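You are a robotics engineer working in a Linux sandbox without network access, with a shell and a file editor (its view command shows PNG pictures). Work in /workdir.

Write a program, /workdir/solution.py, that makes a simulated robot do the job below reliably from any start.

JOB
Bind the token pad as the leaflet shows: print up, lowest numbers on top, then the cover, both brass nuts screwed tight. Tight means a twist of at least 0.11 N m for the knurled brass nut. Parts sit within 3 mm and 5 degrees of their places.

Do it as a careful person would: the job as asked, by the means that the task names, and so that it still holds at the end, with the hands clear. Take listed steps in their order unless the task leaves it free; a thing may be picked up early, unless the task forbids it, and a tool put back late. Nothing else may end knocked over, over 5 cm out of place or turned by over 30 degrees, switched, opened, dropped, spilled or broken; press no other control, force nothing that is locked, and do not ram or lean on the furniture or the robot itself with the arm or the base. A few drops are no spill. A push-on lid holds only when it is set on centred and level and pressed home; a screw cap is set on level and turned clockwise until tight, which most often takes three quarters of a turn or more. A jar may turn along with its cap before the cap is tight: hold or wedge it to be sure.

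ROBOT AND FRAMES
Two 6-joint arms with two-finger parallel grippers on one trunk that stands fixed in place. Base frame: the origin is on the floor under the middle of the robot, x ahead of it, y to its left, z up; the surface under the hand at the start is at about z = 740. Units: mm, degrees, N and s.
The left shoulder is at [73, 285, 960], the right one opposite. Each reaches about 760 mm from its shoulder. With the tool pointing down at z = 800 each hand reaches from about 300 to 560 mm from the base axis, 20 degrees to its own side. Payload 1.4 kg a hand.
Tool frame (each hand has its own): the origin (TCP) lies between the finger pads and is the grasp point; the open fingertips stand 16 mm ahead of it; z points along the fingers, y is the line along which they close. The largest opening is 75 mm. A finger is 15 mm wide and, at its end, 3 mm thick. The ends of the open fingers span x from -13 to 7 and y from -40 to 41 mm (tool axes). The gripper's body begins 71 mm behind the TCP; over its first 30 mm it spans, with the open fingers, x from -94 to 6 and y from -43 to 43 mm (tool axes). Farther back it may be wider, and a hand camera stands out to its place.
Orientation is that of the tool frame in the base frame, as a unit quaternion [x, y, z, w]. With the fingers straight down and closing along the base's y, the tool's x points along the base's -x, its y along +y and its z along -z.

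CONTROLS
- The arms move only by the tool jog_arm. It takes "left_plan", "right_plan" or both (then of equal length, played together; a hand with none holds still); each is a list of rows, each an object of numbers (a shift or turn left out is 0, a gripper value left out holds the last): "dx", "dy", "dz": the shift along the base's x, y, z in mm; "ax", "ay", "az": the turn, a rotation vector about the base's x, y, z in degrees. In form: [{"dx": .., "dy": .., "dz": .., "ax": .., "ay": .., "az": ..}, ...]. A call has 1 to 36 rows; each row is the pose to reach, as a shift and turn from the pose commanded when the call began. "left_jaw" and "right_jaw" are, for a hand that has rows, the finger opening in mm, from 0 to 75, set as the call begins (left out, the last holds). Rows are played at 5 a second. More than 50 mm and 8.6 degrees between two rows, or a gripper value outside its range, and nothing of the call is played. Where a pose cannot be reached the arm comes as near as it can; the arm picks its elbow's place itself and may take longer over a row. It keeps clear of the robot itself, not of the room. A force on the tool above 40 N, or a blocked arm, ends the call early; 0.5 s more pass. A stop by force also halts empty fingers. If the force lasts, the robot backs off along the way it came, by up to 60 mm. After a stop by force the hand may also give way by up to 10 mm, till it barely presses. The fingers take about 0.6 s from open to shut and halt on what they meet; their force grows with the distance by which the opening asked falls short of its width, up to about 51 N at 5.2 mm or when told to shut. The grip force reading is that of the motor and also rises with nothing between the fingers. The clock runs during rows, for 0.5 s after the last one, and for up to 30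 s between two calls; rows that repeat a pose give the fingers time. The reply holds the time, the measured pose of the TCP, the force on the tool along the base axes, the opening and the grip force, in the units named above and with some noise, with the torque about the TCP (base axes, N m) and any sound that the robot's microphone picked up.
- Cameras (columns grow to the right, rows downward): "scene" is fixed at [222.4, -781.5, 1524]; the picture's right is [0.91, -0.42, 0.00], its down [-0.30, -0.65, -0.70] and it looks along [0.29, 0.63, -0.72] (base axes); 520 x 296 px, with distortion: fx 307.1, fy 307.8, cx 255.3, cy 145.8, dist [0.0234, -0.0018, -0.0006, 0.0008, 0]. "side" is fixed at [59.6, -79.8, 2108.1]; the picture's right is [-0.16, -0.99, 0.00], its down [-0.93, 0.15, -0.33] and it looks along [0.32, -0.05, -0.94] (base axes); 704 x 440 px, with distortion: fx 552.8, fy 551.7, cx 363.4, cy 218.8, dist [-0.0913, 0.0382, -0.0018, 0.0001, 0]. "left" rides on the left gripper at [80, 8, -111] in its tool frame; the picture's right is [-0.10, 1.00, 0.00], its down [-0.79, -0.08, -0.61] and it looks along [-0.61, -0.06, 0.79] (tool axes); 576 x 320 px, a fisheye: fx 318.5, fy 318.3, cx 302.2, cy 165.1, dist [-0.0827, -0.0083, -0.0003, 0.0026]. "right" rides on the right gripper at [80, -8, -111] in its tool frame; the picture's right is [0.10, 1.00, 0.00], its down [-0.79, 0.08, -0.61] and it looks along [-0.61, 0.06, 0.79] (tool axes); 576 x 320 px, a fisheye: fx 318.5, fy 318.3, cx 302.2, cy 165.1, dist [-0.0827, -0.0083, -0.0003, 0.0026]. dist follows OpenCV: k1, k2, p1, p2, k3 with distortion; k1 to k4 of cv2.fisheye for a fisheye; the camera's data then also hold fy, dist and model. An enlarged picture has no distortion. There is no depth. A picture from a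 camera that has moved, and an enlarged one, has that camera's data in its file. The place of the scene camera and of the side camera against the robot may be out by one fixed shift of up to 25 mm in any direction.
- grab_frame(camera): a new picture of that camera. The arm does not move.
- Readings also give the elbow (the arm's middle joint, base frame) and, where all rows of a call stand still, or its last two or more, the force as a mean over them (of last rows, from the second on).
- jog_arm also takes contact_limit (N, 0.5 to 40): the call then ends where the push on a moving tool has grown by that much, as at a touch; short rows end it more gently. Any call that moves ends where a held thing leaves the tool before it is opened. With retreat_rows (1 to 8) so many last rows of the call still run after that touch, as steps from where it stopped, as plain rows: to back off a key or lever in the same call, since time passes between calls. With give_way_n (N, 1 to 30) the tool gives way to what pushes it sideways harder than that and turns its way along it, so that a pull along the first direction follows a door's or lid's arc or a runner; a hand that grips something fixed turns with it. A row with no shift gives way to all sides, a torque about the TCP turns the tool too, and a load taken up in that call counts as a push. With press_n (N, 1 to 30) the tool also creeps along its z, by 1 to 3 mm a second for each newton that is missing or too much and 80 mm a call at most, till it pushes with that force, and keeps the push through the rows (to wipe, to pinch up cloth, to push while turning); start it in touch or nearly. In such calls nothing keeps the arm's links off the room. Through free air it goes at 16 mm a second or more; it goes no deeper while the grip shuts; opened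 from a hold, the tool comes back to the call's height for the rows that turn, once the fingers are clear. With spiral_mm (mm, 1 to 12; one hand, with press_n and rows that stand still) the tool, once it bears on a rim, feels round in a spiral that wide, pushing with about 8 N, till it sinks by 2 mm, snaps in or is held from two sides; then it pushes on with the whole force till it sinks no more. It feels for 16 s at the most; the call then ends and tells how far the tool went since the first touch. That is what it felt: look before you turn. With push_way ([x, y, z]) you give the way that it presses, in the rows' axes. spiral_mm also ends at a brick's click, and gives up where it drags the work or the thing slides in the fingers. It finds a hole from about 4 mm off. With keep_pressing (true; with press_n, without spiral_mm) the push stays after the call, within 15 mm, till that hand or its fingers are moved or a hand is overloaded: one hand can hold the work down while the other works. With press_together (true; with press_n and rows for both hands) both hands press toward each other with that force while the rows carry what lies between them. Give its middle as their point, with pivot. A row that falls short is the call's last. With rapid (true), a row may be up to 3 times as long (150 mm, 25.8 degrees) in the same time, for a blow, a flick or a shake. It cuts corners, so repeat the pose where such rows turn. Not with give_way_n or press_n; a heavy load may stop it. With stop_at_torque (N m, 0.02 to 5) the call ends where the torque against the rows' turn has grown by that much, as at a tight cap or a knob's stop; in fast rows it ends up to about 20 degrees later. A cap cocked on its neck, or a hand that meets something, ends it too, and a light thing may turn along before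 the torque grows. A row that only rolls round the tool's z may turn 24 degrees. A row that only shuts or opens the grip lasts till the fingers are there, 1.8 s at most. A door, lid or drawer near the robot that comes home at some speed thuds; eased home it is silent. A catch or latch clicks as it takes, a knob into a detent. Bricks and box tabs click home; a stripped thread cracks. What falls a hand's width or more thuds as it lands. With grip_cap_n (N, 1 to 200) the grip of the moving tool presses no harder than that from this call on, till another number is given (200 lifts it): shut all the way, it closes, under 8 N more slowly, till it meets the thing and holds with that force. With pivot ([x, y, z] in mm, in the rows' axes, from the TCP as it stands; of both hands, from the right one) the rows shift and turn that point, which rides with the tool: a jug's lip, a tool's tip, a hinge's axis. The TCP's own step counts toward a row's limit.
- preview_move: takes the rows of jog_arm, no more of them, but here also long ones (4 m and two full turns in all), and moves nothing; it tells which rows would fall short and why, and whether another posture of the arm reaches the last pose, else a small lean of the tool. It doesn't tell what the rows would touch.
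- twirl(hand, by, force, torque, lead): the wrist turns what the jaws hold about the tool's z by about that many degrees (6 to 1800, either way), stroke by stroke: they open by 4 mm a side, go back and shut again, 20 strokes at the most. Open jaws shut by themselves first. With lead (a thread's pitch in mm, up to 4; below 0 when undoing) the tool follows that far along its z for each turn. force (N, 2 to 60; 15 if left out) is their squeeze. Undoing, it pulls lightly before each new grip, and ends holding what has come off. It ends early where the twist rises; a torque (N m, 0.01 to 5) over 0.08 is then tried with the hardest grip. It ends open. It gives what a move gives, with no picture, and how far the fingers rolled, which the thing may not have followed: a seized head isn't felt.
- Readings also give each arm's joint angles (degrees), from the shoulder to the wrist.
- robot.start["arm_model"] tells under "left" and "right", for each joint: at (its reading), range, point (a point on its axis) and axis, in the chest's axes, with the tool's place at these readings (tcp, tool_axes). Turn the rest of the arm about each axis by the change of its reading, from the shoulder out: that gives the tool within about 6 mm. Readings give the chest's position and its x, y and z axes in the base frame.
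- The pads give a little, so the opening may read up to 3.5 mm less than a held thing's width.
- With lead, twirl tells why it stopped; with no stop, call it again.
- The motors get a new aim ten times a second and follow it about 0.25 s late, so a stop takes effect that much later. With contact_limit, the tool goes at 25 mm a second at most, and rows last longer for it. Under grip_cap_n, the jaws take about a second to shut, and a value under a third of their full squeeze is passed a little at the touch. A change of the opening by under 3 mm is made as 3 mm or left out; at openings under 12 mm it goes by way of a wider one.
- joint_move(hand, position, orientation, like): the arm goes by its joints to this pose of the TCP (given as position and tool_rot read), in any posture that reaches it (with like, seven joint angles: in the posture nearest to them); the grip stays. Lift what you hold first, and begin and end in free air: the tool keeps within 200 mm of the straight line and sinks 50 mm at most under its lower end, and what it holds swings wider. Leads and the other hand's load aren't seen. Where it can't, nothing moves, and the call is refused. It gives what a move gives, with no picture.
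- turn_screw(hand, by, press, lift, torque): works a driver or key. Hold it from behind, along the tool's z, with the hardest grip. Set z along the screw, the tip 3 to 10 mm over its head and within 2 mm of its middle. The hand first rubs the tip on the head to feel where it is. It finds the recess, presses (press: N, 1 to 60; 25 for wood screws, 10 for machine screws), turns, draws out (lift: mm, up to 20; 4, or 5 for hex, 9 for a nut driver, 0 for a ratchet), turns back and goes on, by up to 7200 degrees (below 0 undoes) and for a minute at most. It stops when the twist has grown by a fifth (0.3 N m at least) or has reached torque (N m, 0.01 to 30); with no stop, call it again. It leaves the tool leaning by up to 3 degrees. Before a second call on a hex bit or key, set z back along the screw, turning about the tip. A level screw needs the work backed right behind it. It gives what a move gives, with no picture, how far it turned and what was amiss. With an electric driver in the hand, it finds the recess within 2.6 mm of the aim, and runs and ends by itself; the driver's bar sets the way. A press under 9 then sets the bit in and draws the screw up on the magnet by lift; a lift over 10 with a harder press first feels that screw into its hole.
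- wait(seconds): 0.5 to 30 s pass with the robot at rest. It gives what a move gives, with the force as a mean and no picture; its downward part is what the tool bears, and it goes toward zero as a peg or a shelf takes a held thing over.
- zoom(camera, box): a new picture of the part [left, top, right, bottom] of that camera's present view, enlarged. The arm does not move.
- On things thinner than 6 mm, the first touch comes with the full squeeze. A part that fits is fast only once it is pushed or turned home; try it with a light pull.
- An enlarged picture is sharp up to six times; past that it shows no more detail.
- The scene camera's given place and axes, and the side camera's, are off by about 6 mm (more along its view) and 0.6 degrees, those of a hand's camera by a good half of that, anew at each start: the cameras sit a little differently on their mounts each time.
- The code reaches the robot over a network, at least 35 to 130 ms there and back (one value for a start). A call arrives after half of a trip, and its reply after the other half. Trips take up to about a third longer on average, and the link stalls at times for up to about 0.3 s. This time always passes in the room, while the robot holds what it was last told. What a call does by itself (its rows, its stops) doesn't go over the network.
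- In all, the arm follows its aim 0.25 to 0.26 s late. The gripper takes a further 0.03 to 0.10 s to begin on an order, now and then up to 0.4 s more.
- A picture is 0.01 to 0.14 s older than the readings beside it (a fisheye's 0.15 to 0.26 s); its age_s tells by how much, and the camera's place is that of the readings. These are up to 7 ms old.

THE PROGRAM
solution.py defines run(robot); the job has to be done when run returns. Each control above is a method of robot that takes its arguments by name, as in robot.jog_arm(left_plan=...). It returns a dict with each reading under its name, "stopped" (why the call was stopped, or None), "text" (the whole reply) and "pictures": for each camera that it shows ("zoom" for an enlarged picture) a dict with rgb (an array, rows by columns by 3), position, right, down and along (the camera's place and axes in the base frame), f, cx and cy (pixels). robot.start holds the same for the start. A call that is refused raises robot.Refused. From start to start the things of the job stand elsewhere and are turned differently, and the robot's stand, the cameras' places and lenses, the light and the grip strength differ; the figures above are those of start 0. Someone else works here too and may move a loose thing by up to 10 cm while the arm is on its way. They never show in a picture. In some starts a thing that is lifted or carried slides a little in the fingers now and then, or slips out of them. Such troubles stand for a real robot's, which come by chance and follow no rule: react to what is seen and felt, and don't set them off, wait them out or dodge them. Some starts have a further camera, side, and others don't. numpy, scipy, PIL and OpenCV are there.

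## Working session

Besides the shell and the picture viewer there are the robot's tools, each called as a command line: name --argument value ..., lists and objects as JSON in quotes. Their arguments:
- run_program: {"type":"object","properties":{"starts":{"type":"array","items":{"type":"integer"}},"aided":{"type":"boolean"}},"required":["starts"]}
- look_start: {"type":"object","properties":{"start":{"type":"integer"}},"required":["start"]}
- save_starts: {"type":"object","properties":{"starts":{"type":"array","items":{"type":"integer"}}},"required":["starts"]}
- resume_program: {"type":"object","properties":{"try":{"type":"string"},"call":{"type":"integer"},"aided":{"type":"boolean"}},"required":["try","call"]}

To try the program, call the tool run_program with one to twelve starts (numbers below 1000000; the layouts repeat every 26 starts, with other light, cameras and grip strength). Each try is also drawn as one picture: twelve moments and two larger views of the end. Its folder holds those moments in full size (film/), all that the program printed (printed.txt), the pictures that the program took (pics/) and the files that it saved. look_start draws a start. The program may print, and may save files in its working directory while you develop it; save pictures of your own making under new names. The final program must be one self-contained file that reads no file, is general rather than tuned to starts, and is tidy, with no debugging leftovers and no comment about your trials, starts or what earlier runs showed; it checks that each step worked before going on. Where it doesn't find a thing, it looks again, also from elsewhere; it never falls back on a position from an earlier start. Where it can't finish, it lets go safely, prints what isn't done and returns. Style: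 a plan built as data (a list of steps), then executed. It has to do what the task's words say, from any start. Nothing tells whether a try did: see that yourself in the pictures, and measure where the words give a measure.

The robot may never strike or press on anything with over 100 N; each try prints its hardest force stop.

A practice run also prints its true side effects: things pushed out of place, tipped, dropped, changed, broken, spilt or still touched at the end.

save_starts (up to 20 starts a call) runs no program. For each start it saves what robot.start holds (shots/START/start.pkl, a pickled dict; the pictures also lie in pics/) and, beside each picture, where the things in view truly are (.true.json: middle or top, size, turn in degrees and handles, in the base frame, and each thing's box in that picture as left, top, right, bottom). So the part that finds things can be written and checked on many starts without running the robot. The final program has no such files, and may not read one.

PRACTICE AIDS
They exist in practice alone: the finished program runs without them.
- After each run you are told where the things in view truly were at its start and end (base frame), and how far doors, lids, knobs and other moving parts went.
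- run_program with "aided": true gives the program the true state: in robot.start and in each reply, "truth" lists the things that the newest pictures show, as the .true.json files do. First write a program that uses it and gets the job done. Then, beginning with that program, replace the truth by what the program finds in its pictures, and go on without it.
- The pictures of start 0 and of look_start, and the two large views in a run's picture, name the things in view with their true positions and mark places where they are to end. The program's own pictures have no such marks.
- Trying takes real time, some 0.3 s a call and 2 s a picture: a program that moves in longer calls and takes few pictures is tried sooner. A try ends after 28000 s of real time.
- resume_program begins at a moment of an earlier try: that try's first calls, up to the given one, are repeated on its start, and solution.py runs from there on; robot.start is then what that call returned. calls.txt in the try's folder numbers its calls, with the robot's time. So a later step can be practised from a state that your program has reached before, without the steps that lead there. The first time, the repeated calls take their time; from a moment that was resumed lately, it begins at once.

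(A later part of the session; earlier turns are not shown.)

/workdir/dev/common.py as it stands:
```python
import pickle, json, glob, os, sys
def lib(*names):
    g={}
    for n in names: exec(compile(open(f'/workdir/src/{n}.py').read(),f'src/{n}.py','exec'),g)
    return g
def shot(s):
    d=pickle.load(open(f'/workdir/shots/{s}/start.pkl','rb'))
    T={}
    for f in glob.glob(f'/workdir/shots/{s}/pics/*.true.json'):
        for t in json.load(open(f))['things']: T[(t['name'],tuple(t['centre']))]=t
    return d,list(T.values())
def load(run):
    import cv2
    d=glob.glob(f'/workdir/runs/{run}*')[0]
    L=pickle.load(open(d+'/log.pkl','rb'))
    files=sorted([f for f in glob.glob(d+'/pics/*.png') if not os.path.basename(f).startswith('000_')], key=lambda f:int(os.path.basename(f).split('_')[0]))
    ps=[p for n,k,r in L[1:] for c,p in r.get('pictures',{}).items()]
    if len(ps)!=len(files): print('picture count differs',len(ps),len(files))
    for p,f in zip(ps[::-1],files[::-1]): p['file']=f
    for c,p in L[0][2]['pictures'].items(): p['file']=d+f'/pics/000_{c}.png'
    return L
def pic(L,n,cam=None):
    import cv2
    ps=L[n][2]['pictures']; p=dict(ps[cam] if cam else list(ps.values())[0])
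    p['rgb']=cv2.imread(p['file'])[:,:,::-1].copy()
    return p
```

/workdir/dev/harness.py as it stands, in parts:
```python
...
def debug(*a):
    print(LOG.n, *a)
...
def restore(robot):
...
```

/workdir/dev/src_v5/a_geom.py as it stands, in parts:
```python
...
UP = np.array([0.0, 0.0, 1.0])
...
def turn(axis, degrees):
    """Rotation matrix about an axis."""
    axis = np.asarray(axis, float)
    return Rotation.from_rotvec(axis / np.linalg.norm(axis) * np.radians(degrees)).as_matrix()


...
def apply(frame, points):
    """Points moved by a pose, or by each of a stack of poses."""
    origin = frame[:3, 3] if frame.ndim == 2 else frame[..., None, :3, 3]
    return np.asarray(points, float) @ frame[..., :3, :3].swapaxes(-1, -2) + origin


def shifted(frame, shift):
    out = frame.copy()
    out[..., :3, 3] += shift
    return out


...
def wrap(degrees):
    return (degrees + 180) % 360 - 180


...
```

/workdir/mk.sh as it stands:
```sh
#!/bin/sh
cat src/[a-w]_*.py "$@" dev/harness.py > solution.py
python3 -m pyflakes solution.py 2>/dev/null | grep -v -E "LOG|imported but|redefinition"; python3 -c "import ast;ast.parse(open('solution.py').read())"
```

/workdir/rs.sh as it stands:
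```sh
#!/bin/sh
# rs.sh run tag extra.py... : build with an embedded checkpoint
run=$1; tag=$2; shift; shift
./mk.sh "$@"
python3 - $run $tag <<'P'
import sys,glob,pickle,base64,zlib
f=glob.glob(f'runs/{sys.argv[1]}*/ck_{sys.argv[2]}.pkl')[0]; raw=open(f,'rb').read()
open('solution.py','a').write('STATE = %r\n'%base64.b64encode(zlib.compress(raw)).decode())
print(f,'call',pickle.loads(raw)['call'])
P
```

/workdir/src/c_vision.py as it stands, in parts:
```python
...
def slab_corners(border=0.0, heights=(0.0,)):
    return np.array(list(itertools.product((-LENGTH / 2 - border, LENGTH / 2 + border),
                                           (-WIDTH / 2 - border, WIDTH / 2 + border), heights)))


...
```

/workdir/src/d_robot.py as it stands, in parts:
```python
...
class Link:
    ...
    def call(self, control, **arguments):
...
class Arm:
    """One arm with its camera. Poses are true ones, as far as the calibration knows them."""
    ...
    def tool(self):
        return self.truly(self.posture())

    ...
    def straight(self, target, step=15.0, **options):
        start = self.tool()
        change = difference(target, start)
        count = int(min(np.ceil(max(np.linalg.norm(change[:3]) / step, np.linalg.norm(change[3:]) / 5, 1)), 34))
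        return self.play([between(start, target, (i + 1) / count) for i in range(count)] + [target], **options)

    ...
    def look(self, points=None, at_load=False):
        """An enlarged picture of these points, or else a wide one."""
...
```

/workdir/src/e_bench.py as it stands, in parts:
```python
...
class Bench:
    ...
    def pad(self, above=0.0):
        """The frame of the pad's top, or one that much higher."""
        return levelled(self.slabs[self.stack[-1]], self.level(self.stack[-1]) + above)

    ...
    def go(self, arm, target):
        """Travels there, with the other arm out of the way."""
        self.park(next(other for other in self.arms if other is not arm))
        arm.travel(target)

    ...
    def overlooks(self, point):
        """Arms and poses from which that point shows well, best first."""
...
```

resume_program --try "047_start40" --call 166 --aided true

```text
start 40: the program ran to its end; ended at 336 s after 69 calls; force stops 0; side effects: none; picture: runs/052_start40/film.png
truly, at the start (base frame, mm): back board middle [482.0, -190.0, 767.0], turned -93.0 degrees; blue token wad middle [665.0, 80.0, 745.0], turned 161.0 degrees; green token wad middle [489.0, -477.0, 745.0], turned -71.0 degrees; yellow token wad middle [337.0, -20.0, 745.0], turned 11.0 degrees; pink token wad middle [628.0, -400.0, 745.0], turned 72.0 degrees; red pad cover middle [607.0, -90.0, 755.0], turned -80.0 degrees; knurled brass nut middle [485.0, -43.0, 745.0], turned -89.0 degrees; knurled brass nut middle [465.0, -328.0, 745.0], turned 79.0 degrees
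truly, at the end (base frame, mm): back board middle [429.0, -184.0, 767.0], turned 118.0 degrees; blue token wad middle [430.0, -184.0, 749.0], turned 118.0 degrees; green token wad middle [489.0, -477.0, 745.0], turned -71.0 degrees; yellow token wad middle [337.0, -20.0, 745.0], turned 11.0 degrees; pink token wad middle [628.0, -400.0, 745.0], turned 72.0 degrees; red pad cover middle [607.0, -90.0, 755.0], turned -80.0 degrees; knurled brass nut middle [485.0, -43.0, 745.0], turned -89.0 degrees; knurled brass nut middle [465.0, -328.0, 745.0], turned 79.0 degrees; cover rest middle [607.0, -90.0, 747.0], turned -80.0 degrees; leaflet middle [864.0, -205.0, 873.0], turned -88.0 degrees
real 97 calls 69
```

```bash
cd /workdir && cat > last.sh <<'E'
#!/bin/sh
d=$(ls -d runs/* | tail -1); echo $d
grep -E "FOUND|TRUTH|move|shut|seat |RESULT|Trouble|slide|rub|STOPPED|Error" $d/dbg.txt | uniq | cut -c1-${2:-130} | head -${1:-16}
E
chmod +x last.sh; ./last.sh
```

```text
runs/052_start40
6 FOUND [  9.1  -28.43  10.97  -2.21 -24.21 176.74]
7 TRUTH [('back b', [428.0, -180.0, 767.0], 120.0, 0), ('blue t', [430.0, -180.0, 790.0], 118.0, 23)]
10 seat blue [45.22 48.24] 23.500469203138838 True
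10 move blue False right 7 grip [0. 0. 8.] 180 0 to [ 310. -240.  750.] 140
18 shut [-0.78 -0.42 -1.22  0.17  0.01  0.09] 52.5 16.9
32 move blue True right 0 grip [0. 0. 8.] 180 0 to [ 429.46 -180.9   753.7 ] 120
40 shut [ 0.51 -0.15 -1.3   0.18  0.08 -0.02] 53.7 16.3
60 RESULT blue PASS [20.87 19.84] [ 2.6 -0.3 -0.9]
68 seat blue [0.21 0.08] 0.0807603486646849 True
```

```bash
cd /workdir && cat > dev/xdrop.py <<'E'


_settle, _drops, _rng = Arm.settle, collections.Counter(), None
def _dropping(self, target, points, tolerance, tries=10):
    global _rng
    if _rng is None:
        _rng = np.random.default_rng(int(abs(self.link.robot.start['left_position'][0]) * 10) + SEED)
    if not self.part or _drops[self.part] >= DROPS.get(self.part, 0):
        return _settle(self, target, points, tolerance, tries)
    _drops[self.part] += 1
    _settle(self, target, points, tolerance, 1)
    u = _rng.random()
    shift = np.zeros(3) if u < 0.25 else np.array([*_rng.normal(0, 8, 2), _rng.uniform(0, 15)]) if u < 0.65 else np.array([*_rng.uniform(-45, 45, 2), 15])
    if shift.any(): self.straight(shifted(self.tool(), shift), 8)
    local = (self.tool() @ self.held)[:3, :3].T @ shift
    name = self.part
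    self.link.call('jog_arm', **{f'{self.hand}_plan': [{}] * 6, f'{self.hand}_jaw': 75.0})
    self.link.call('jog_arm', **{f'{self.hand}_plan': [{'dz': 25}, {'dz': 50}, {'dz': 50}]})
    r = self.link.robot.grab_frame(camera='scene')
    T = {t['name']: t for t in r['truth']}
    B = T.get('back board')
    for t in r['truth']:
        if name in t['name'] and 'rest' not in t['name'] and B:
            debug('DROP', name, local.round(), '->', (turn(UP, -B['yaw']) @ (np.array(t['centre']) - B['centre'])).round() + [0, 0, 27], 'yaw', round(wrap(t['yaw'] - B['yaw'])), 'tilt', t['tilt'])
    self.straight(self.tool())
Arm.settle = _dropping
E
cat > dev/xp.py <<'E'

SEED, DROPS = 0, dict(blue=2, green=2, yellow=2, pink=2, cover=2)
PLAN = PLAN[:7] + PLAN[-1:]
E
./mk.sh dev/xp.py dev/xdrop.py
```

```text
(no output)
```

run_program --starts '[40,48,49,51]' --aided true

```text
start 40: the program ran to its end; ended at 796 s after 527 calls; force stops 0; side effects: none; picture: runs/053_start40/film.png
truly, at the start (base frame, mm): back board middle [482.0, -190.0, 767.0], turned -93.0 degrees; blue token wad middle [665.0, 80.0, 745.0], turned 161.0 degrees; green token wad middle [489.0, -477.0, 745.0], turned -71.0 degrees; yellow token wad middle [337.0, -20.0, 745.0], turned 11.0 degrees; pink token wad middle [628.0, -400.0, 745.0], turned 72.0 degrees; red pad cover middle [607.0, -90.0, 755.0], turned -80.0 degrees; knurled brass nut middle [485.0, -43.0, 745.0], turned -89.0 degrees; knurled brass nut middle [465.0, -328.0, 745.0], turned 79.0 degrees
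truly, at the end (base frame, mm): back board middle [432.0, -182.0, 767.0], turned 120.0 degrees; blue token wad middle [433.0, -182.0, 749.0], turned -60.0 degrees; green token wad middle [432.0, -182.0, 780.0], turned 117.0 degrees; yellow token wad middle [337.0, -20.0, 745.0], turned 11.0 degrees; pink token wad middle [628.0, -400.0, 745.0], turned 72.0 degrees; red pad cover middle [607.0, -90.0, 755.0], turned -80.0 degrees; knurled brass nut middle [485.0, -43.0, 745.0], turned -89.0 degrees; knurled brass nut middle [465.0, -328.0, 745.0], turned 79.0 degrees
Trouble: the blue slipped from the right hand
Trouble: the blue slipped from the right hand
Trouble: the green slipped from the right hand
Trouble: the green isn't where it was
Trouble: the green slipped from the right hand
Trouble: the green is nowhere to be seen
Trouble: the green is nowhere to be seen
Trouble: the green is nowhere to be seen
Trouble: the green is nowhere to be seen
Trouble: the green is nowhere to be seen
Not done: put the green wad on the posts; put the yellow wad on the posts; put the pink wad on the posts; put the cover on
real 762 calls 527

start 48: the program ran to its end; ended at 1408 s after 805 calls; force stops 0; side effects: none; picture: runs/053_start48/film.png
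truly, at the start (base frame, mm): back board middle [463.0, -104.0, 767.0], turned 64.0 degrees; blue token wad middle [603.0, 103.0, 745.0], turned -25.0 degrees; green token wad middle [368.0, -287.0, 745.0], turned -88.0 degrees; yellow token wad middle [394.0, 68.0, 745.0], turned -170.0 degrees; pink token wad middle [615.0, -313.0, 745.0], turned -148.0 degrees; red pad cover middle [572.0, -116.0, 755.0], turned -89.0 degrees; knurled brass nut middle [466.0, 321.0, 745.0], turned 39.0 degrees; knurled brass nut middle [307.0, -362.0, 745.0], turned -15.0 degrees
truly, at the end (base frame, mm): back board middle [434.0, -92.0, 767.0], turned 120.0 degrees; blue token wad middle [434.0, -92.0, 749.0], turned -60.0 degrees; green token wad middle [435.0, -93.0, 759.0], turned 120.0 degrees; yellow token wad middle [435.0, -93.0, 769.0], turned 119.0 degrees; pink token wad middle [434.0, -93.0, 779.0], turned 119.0 degrees; red pad cover middle [434.0, -93.0, 785.0], turned 120.0 degrees; knurled brass nut middle [466.0, 321.0, 745.0], turned 39.0 degrees; knurled brass nut middle [307.0, -362.0, 745.0], turned -15.0 degrees; cover rest middle [572.0, -116.0, 747.0], turned -89.0 degrees
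Trouble: the blue slipped from the right hand
Trouble: the blue slipped from the right hand
Trouble: the green slipped from the right hand
Trouble: the green slipped from the right hand
Trouble: the yellow slipped from the right hand
Trouble: the yellow slipped from the right hand
Trouble: the pink slipped from the right hand
Trouble: the cover slipped from the right hand
Trouble: the cover slipped from the right hand
Trouble: the cover isn't where it was
Trouble: the cover isn't where it was
Done: the pad is bound
real 1426 calls 805

start 49: the program ran to its end; ended at 797 s after 433 calls; force stops 0; side effects: none; picture: runs/053_start49/film.png
truly, at the start (base frame, mm): back board middle [424.0, 137.0, 767.0], turned 173.0 degrees; blue token wad middle [481.0, 21.0, 745.0], turned -154.0 degrees; green token wad middle [419.0, -198.0, 745.0], turned -147.0 degrees; yellow token wad middle [373.0, 333.0, 745.0], turned -151.0 degrees; pink token wad middle [683.0, -328.0, 745.0], turned -71.0 degrees; red pad cover middle [615.0, 12.0, 755.0], turned -91.0 degrees; knurled brass nut middle [667.0, 318.0, 745.0], turned 22.0 degrees; knurled brass nut middle [359.0, -381.0, 745.0], turned -68.0 degrees; cover rest middle [615.0, 12.0, 747.0], turned -91.0 degrees
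truly, at the end (base frame, mm): back board middle [370.0, 149.0, 767.0], turned 80.0 degrees; blue token wad middle [370.0, 150.0, 749.0], turned 81.0 degrees; green token wad middle [409.0, 137.0, 767.0], turned 85.0 degrees; yellow token wad middle [373.0, 333.0, 745.0], turned -151.0 degrees; pink token wad middle [683.0, -328.0, 745.0], turned -71.0 degrees; red pad cover middle [615.0, 12.0, 755.0], turned -91.0 degrees; knurled brass nut middle [667.0, 318.0, 745.0], turned 22.0 degrees; knurled brass nut middle [359.0, -381.0, 745.0], turned -68.0 degrees
Trouble: the blue slipped from the left hand
Trouble: the blue slipped from the left hand
Trouble: the green slipped from the left hand
Trouble: the green slipped from the left hand
Trouble: the green slipped from the left hand
Trouble: the fingers don't get down beside the green
Trouble: the fingers don't get down beside the green
Trouble: the fingers don't get down beside the green
Trouble: the fingers don't get down beside the green
Trouble: the fingers don't get down beside the green
Not done: put the green wad on the posts; put the yellow wad on the posts; put the pink wad on the posts; put the cover on
real 728 calls 433

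start 51: the program ran to its end; ended at 790 s after 512 calls; force stops 0; side effects: none; picture: runs/053_start51/film.png
truly, at the start (base frame, mm): back board middle [474.0, 164.0, 767.0], turned -167.0 degrees; blue token wad middle [550.0, 17.0, 745.0], turned 177.0 degrees; green token wad middle [476.0, -229.0, 745.0], turned -41.0 degrees; yellow token wad middle [716.0, 185.0, 745.0], turned 2.0 degrees; pink token wad middle [451.0, -70.0, 745.0], turned 3.0 degrees; red pad cover middle [623.0, -130.0, 755.0], turned -111.0 degrees; knurled brass nut middle [480.0, 245.0, 745.0], turned 122.0 degrees; knurled brass nut middle [653.0, -278.0, 745.0], turned -62.0 degrees
truly, at the end (base frame, mm): back board middle [407.0, 149.0, 767.0], turned 96.0 degrees; blue token wad middle [407.0, 149.0, 749.0], turned -84.0 degrees; green token wad middle [412.0, 143.0, 778.0], turned 96.0 degrees; yellow token wad middle [716.0, 185.0, 745.0], turned 2.0 degrees; pink token wad middle [451.0, -70.0, 745.0], turned 3.0 degrees; red pad cover middle [623.0, -130.0, 755.0], turned -111.0 degrees; knurled brass nut middle [480.0, 245.0, 745.0], turned 122.0 degrees; knurled brass nut middle [653.0, -278.0, 745.0], turned -62.0 degrees
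Trouble: the blue slipped from the left hand
Trouble: the blue slipped from the left hand
Trouble: the green slipped from the left hand
Trouble: the green is nowhere to be seen
Trouble: the green is nowhere to be seen
Trouble: the green is nowhere to be seen
Trouble: the green is nowhere to be seen
Trouble: the green is nowhere to be seen
Trouble: the green is nowhere to be seen
Trouble: the green is nowhere to be seen
Not done: put the green wad on the posts; put the yellow wad on the posts; put the pink wad on the posts; put the cover on
real 729 calls 512
```

```bash
cd /workdir && for d in runs/053_*; do echo == $d; grep -E "DROP|Trouble|slide|STOPPED|Error|CHECK|rub " $d/dbg.txt | grep -v "slipped from" | uniq | cut -c1-100 | head -32; done
```

```text
== runs/053_start40
86 CHECKPOINT parts0 86
116 CHECKPOINT back1 116
172 DROP blue [10.  8.  9.] -> [  6. -32.   8.] yaw -1 tilt 173
204 DROP blue [-29. -24.  19.] -> [-28. -26.   9.] yaw -180 tilt 180
269 CHECKPOINT blue2 269
300 DROP green [ -1. -32.  18.] -> [ -6. -38.  15.] yaw 0 tilt 22
Trouble: the green isn't where it was
358 DROP green [0. 0. 0.] -> [ 0.  0. 40.] yaw -3 tilt 59
Trouble: the green is nowhere to be seen
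527 CHECKPOINT hands7 527
== runs/053_start48
82 CHECKPOINT parts0 82
111 CHECKPOINT back1 111
166 DROP blue [0. 0. 0.] -> [ 1.  6. 31.] yaw 4 tilt 90
212 DROP blue [29. 18. 12.] -> [25. 18. 60.] yaw 179 tilt 171
256 CHECKPOINT blue2 256
283 DROP green [0. 0. 0.] -> [-1. -2. 39.] yaw -1 tilt 57
355 DROP green [0. 0. 0.] -> [-1.  1. 47.] yaw 0 tilt 9
363 rub [-0.18 -0.22 -6.21  0.05 -0.22  0.02] [0.  0.4 1.7]
386 CHECKPOINT green3 386
422 DROP yellow [0. 0. 0.] -> [ 1.  1. 48.] yaw 0 tilt 21
478 DROP yellow [ -7. -10.  10.] -> [ -7. -23.  29.] yaw 5 tilt 0
551 CHECKPOINT yellow4 551
580 DROP pink [0. 0. 0.] -> [ 1.  1. 48.] yaw 0 tilt 14
590 rub [ 2.69  1.28 -0.57  0.36 -0.39 -0.  ] [1.3 0.8 3.1]
608 CHECKPOINT pink5 608
639 DROP cover [ 20. -18.  15.] -> [ 17. -17.  45.] yaw 0 tilt 0
695 DROP cover [-6. 15.  4.] -> [-6. 14. 56.] yaw 0 tilt 23
Trouble: the cover isn't where it was
803 CHECKPOINT cover6 803
805 CHECKPOINT hands7 805
== runs/053_start49
93 CHECKPOINT parts0 93
123 CHECKPOINT back1 123
154 DROP blue [ 4.  3. 15.] -> [  0. -44.   7.] yaw 0 tilt 175
184 DROP blue [-9. 34. 12.] -> [-9. 74.  5.] yaw -180 tilt 0
224 CHECKPOINT blue2 224
280 DROP green [11. -3.  7.] -> [  6. -17.  19.] yaw 0 tilt 0
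336 DROP green [  2. -12.   3.] -> [ -3. -36.  15.] yaw -1 tilt 23
340 slide green right 67 grip [-26.35   2.31  17.46] 25 by [ 12.16 -68.94   0.  ] [ 1.31 37.07]
345 rub [ 3.52  3.64  5.3   1.47 -0.69  0.02] [-2.5 -1.8  3.8]
356 slide green right 61 grip [-26.35   2.31  17.46] 25 by [ 22.5  -38.97   0.  ] [ 1.09 26.56]
361 rub [ 2.62  2.   -1.64  0.74 -0.37  0.15] [-2.3 -2.5  3. ]
377 STOPPED stopped in row 6 (left hand): the held thing left the tool; the commanded pose is now th
Trouble: the fingers don't get down beside the green
433 CHECKPOINT hands7 433
== runs/053_start51
95 CHECKPOINT parts0 95
125 CHECKPOINT back1 125
229 DROP blue [0. 0. 0.] -> [-1.  0.  9.] yaw -180 tilt 180
234 CHECKPOINT blue2 234
288 DROP green [-8. -3. 14.] -> [-6. -4. 38.] yaw 0 tilt 51
Trouble: the green is nowhere to be seen
512 CHECKPOINT hands7 512
```

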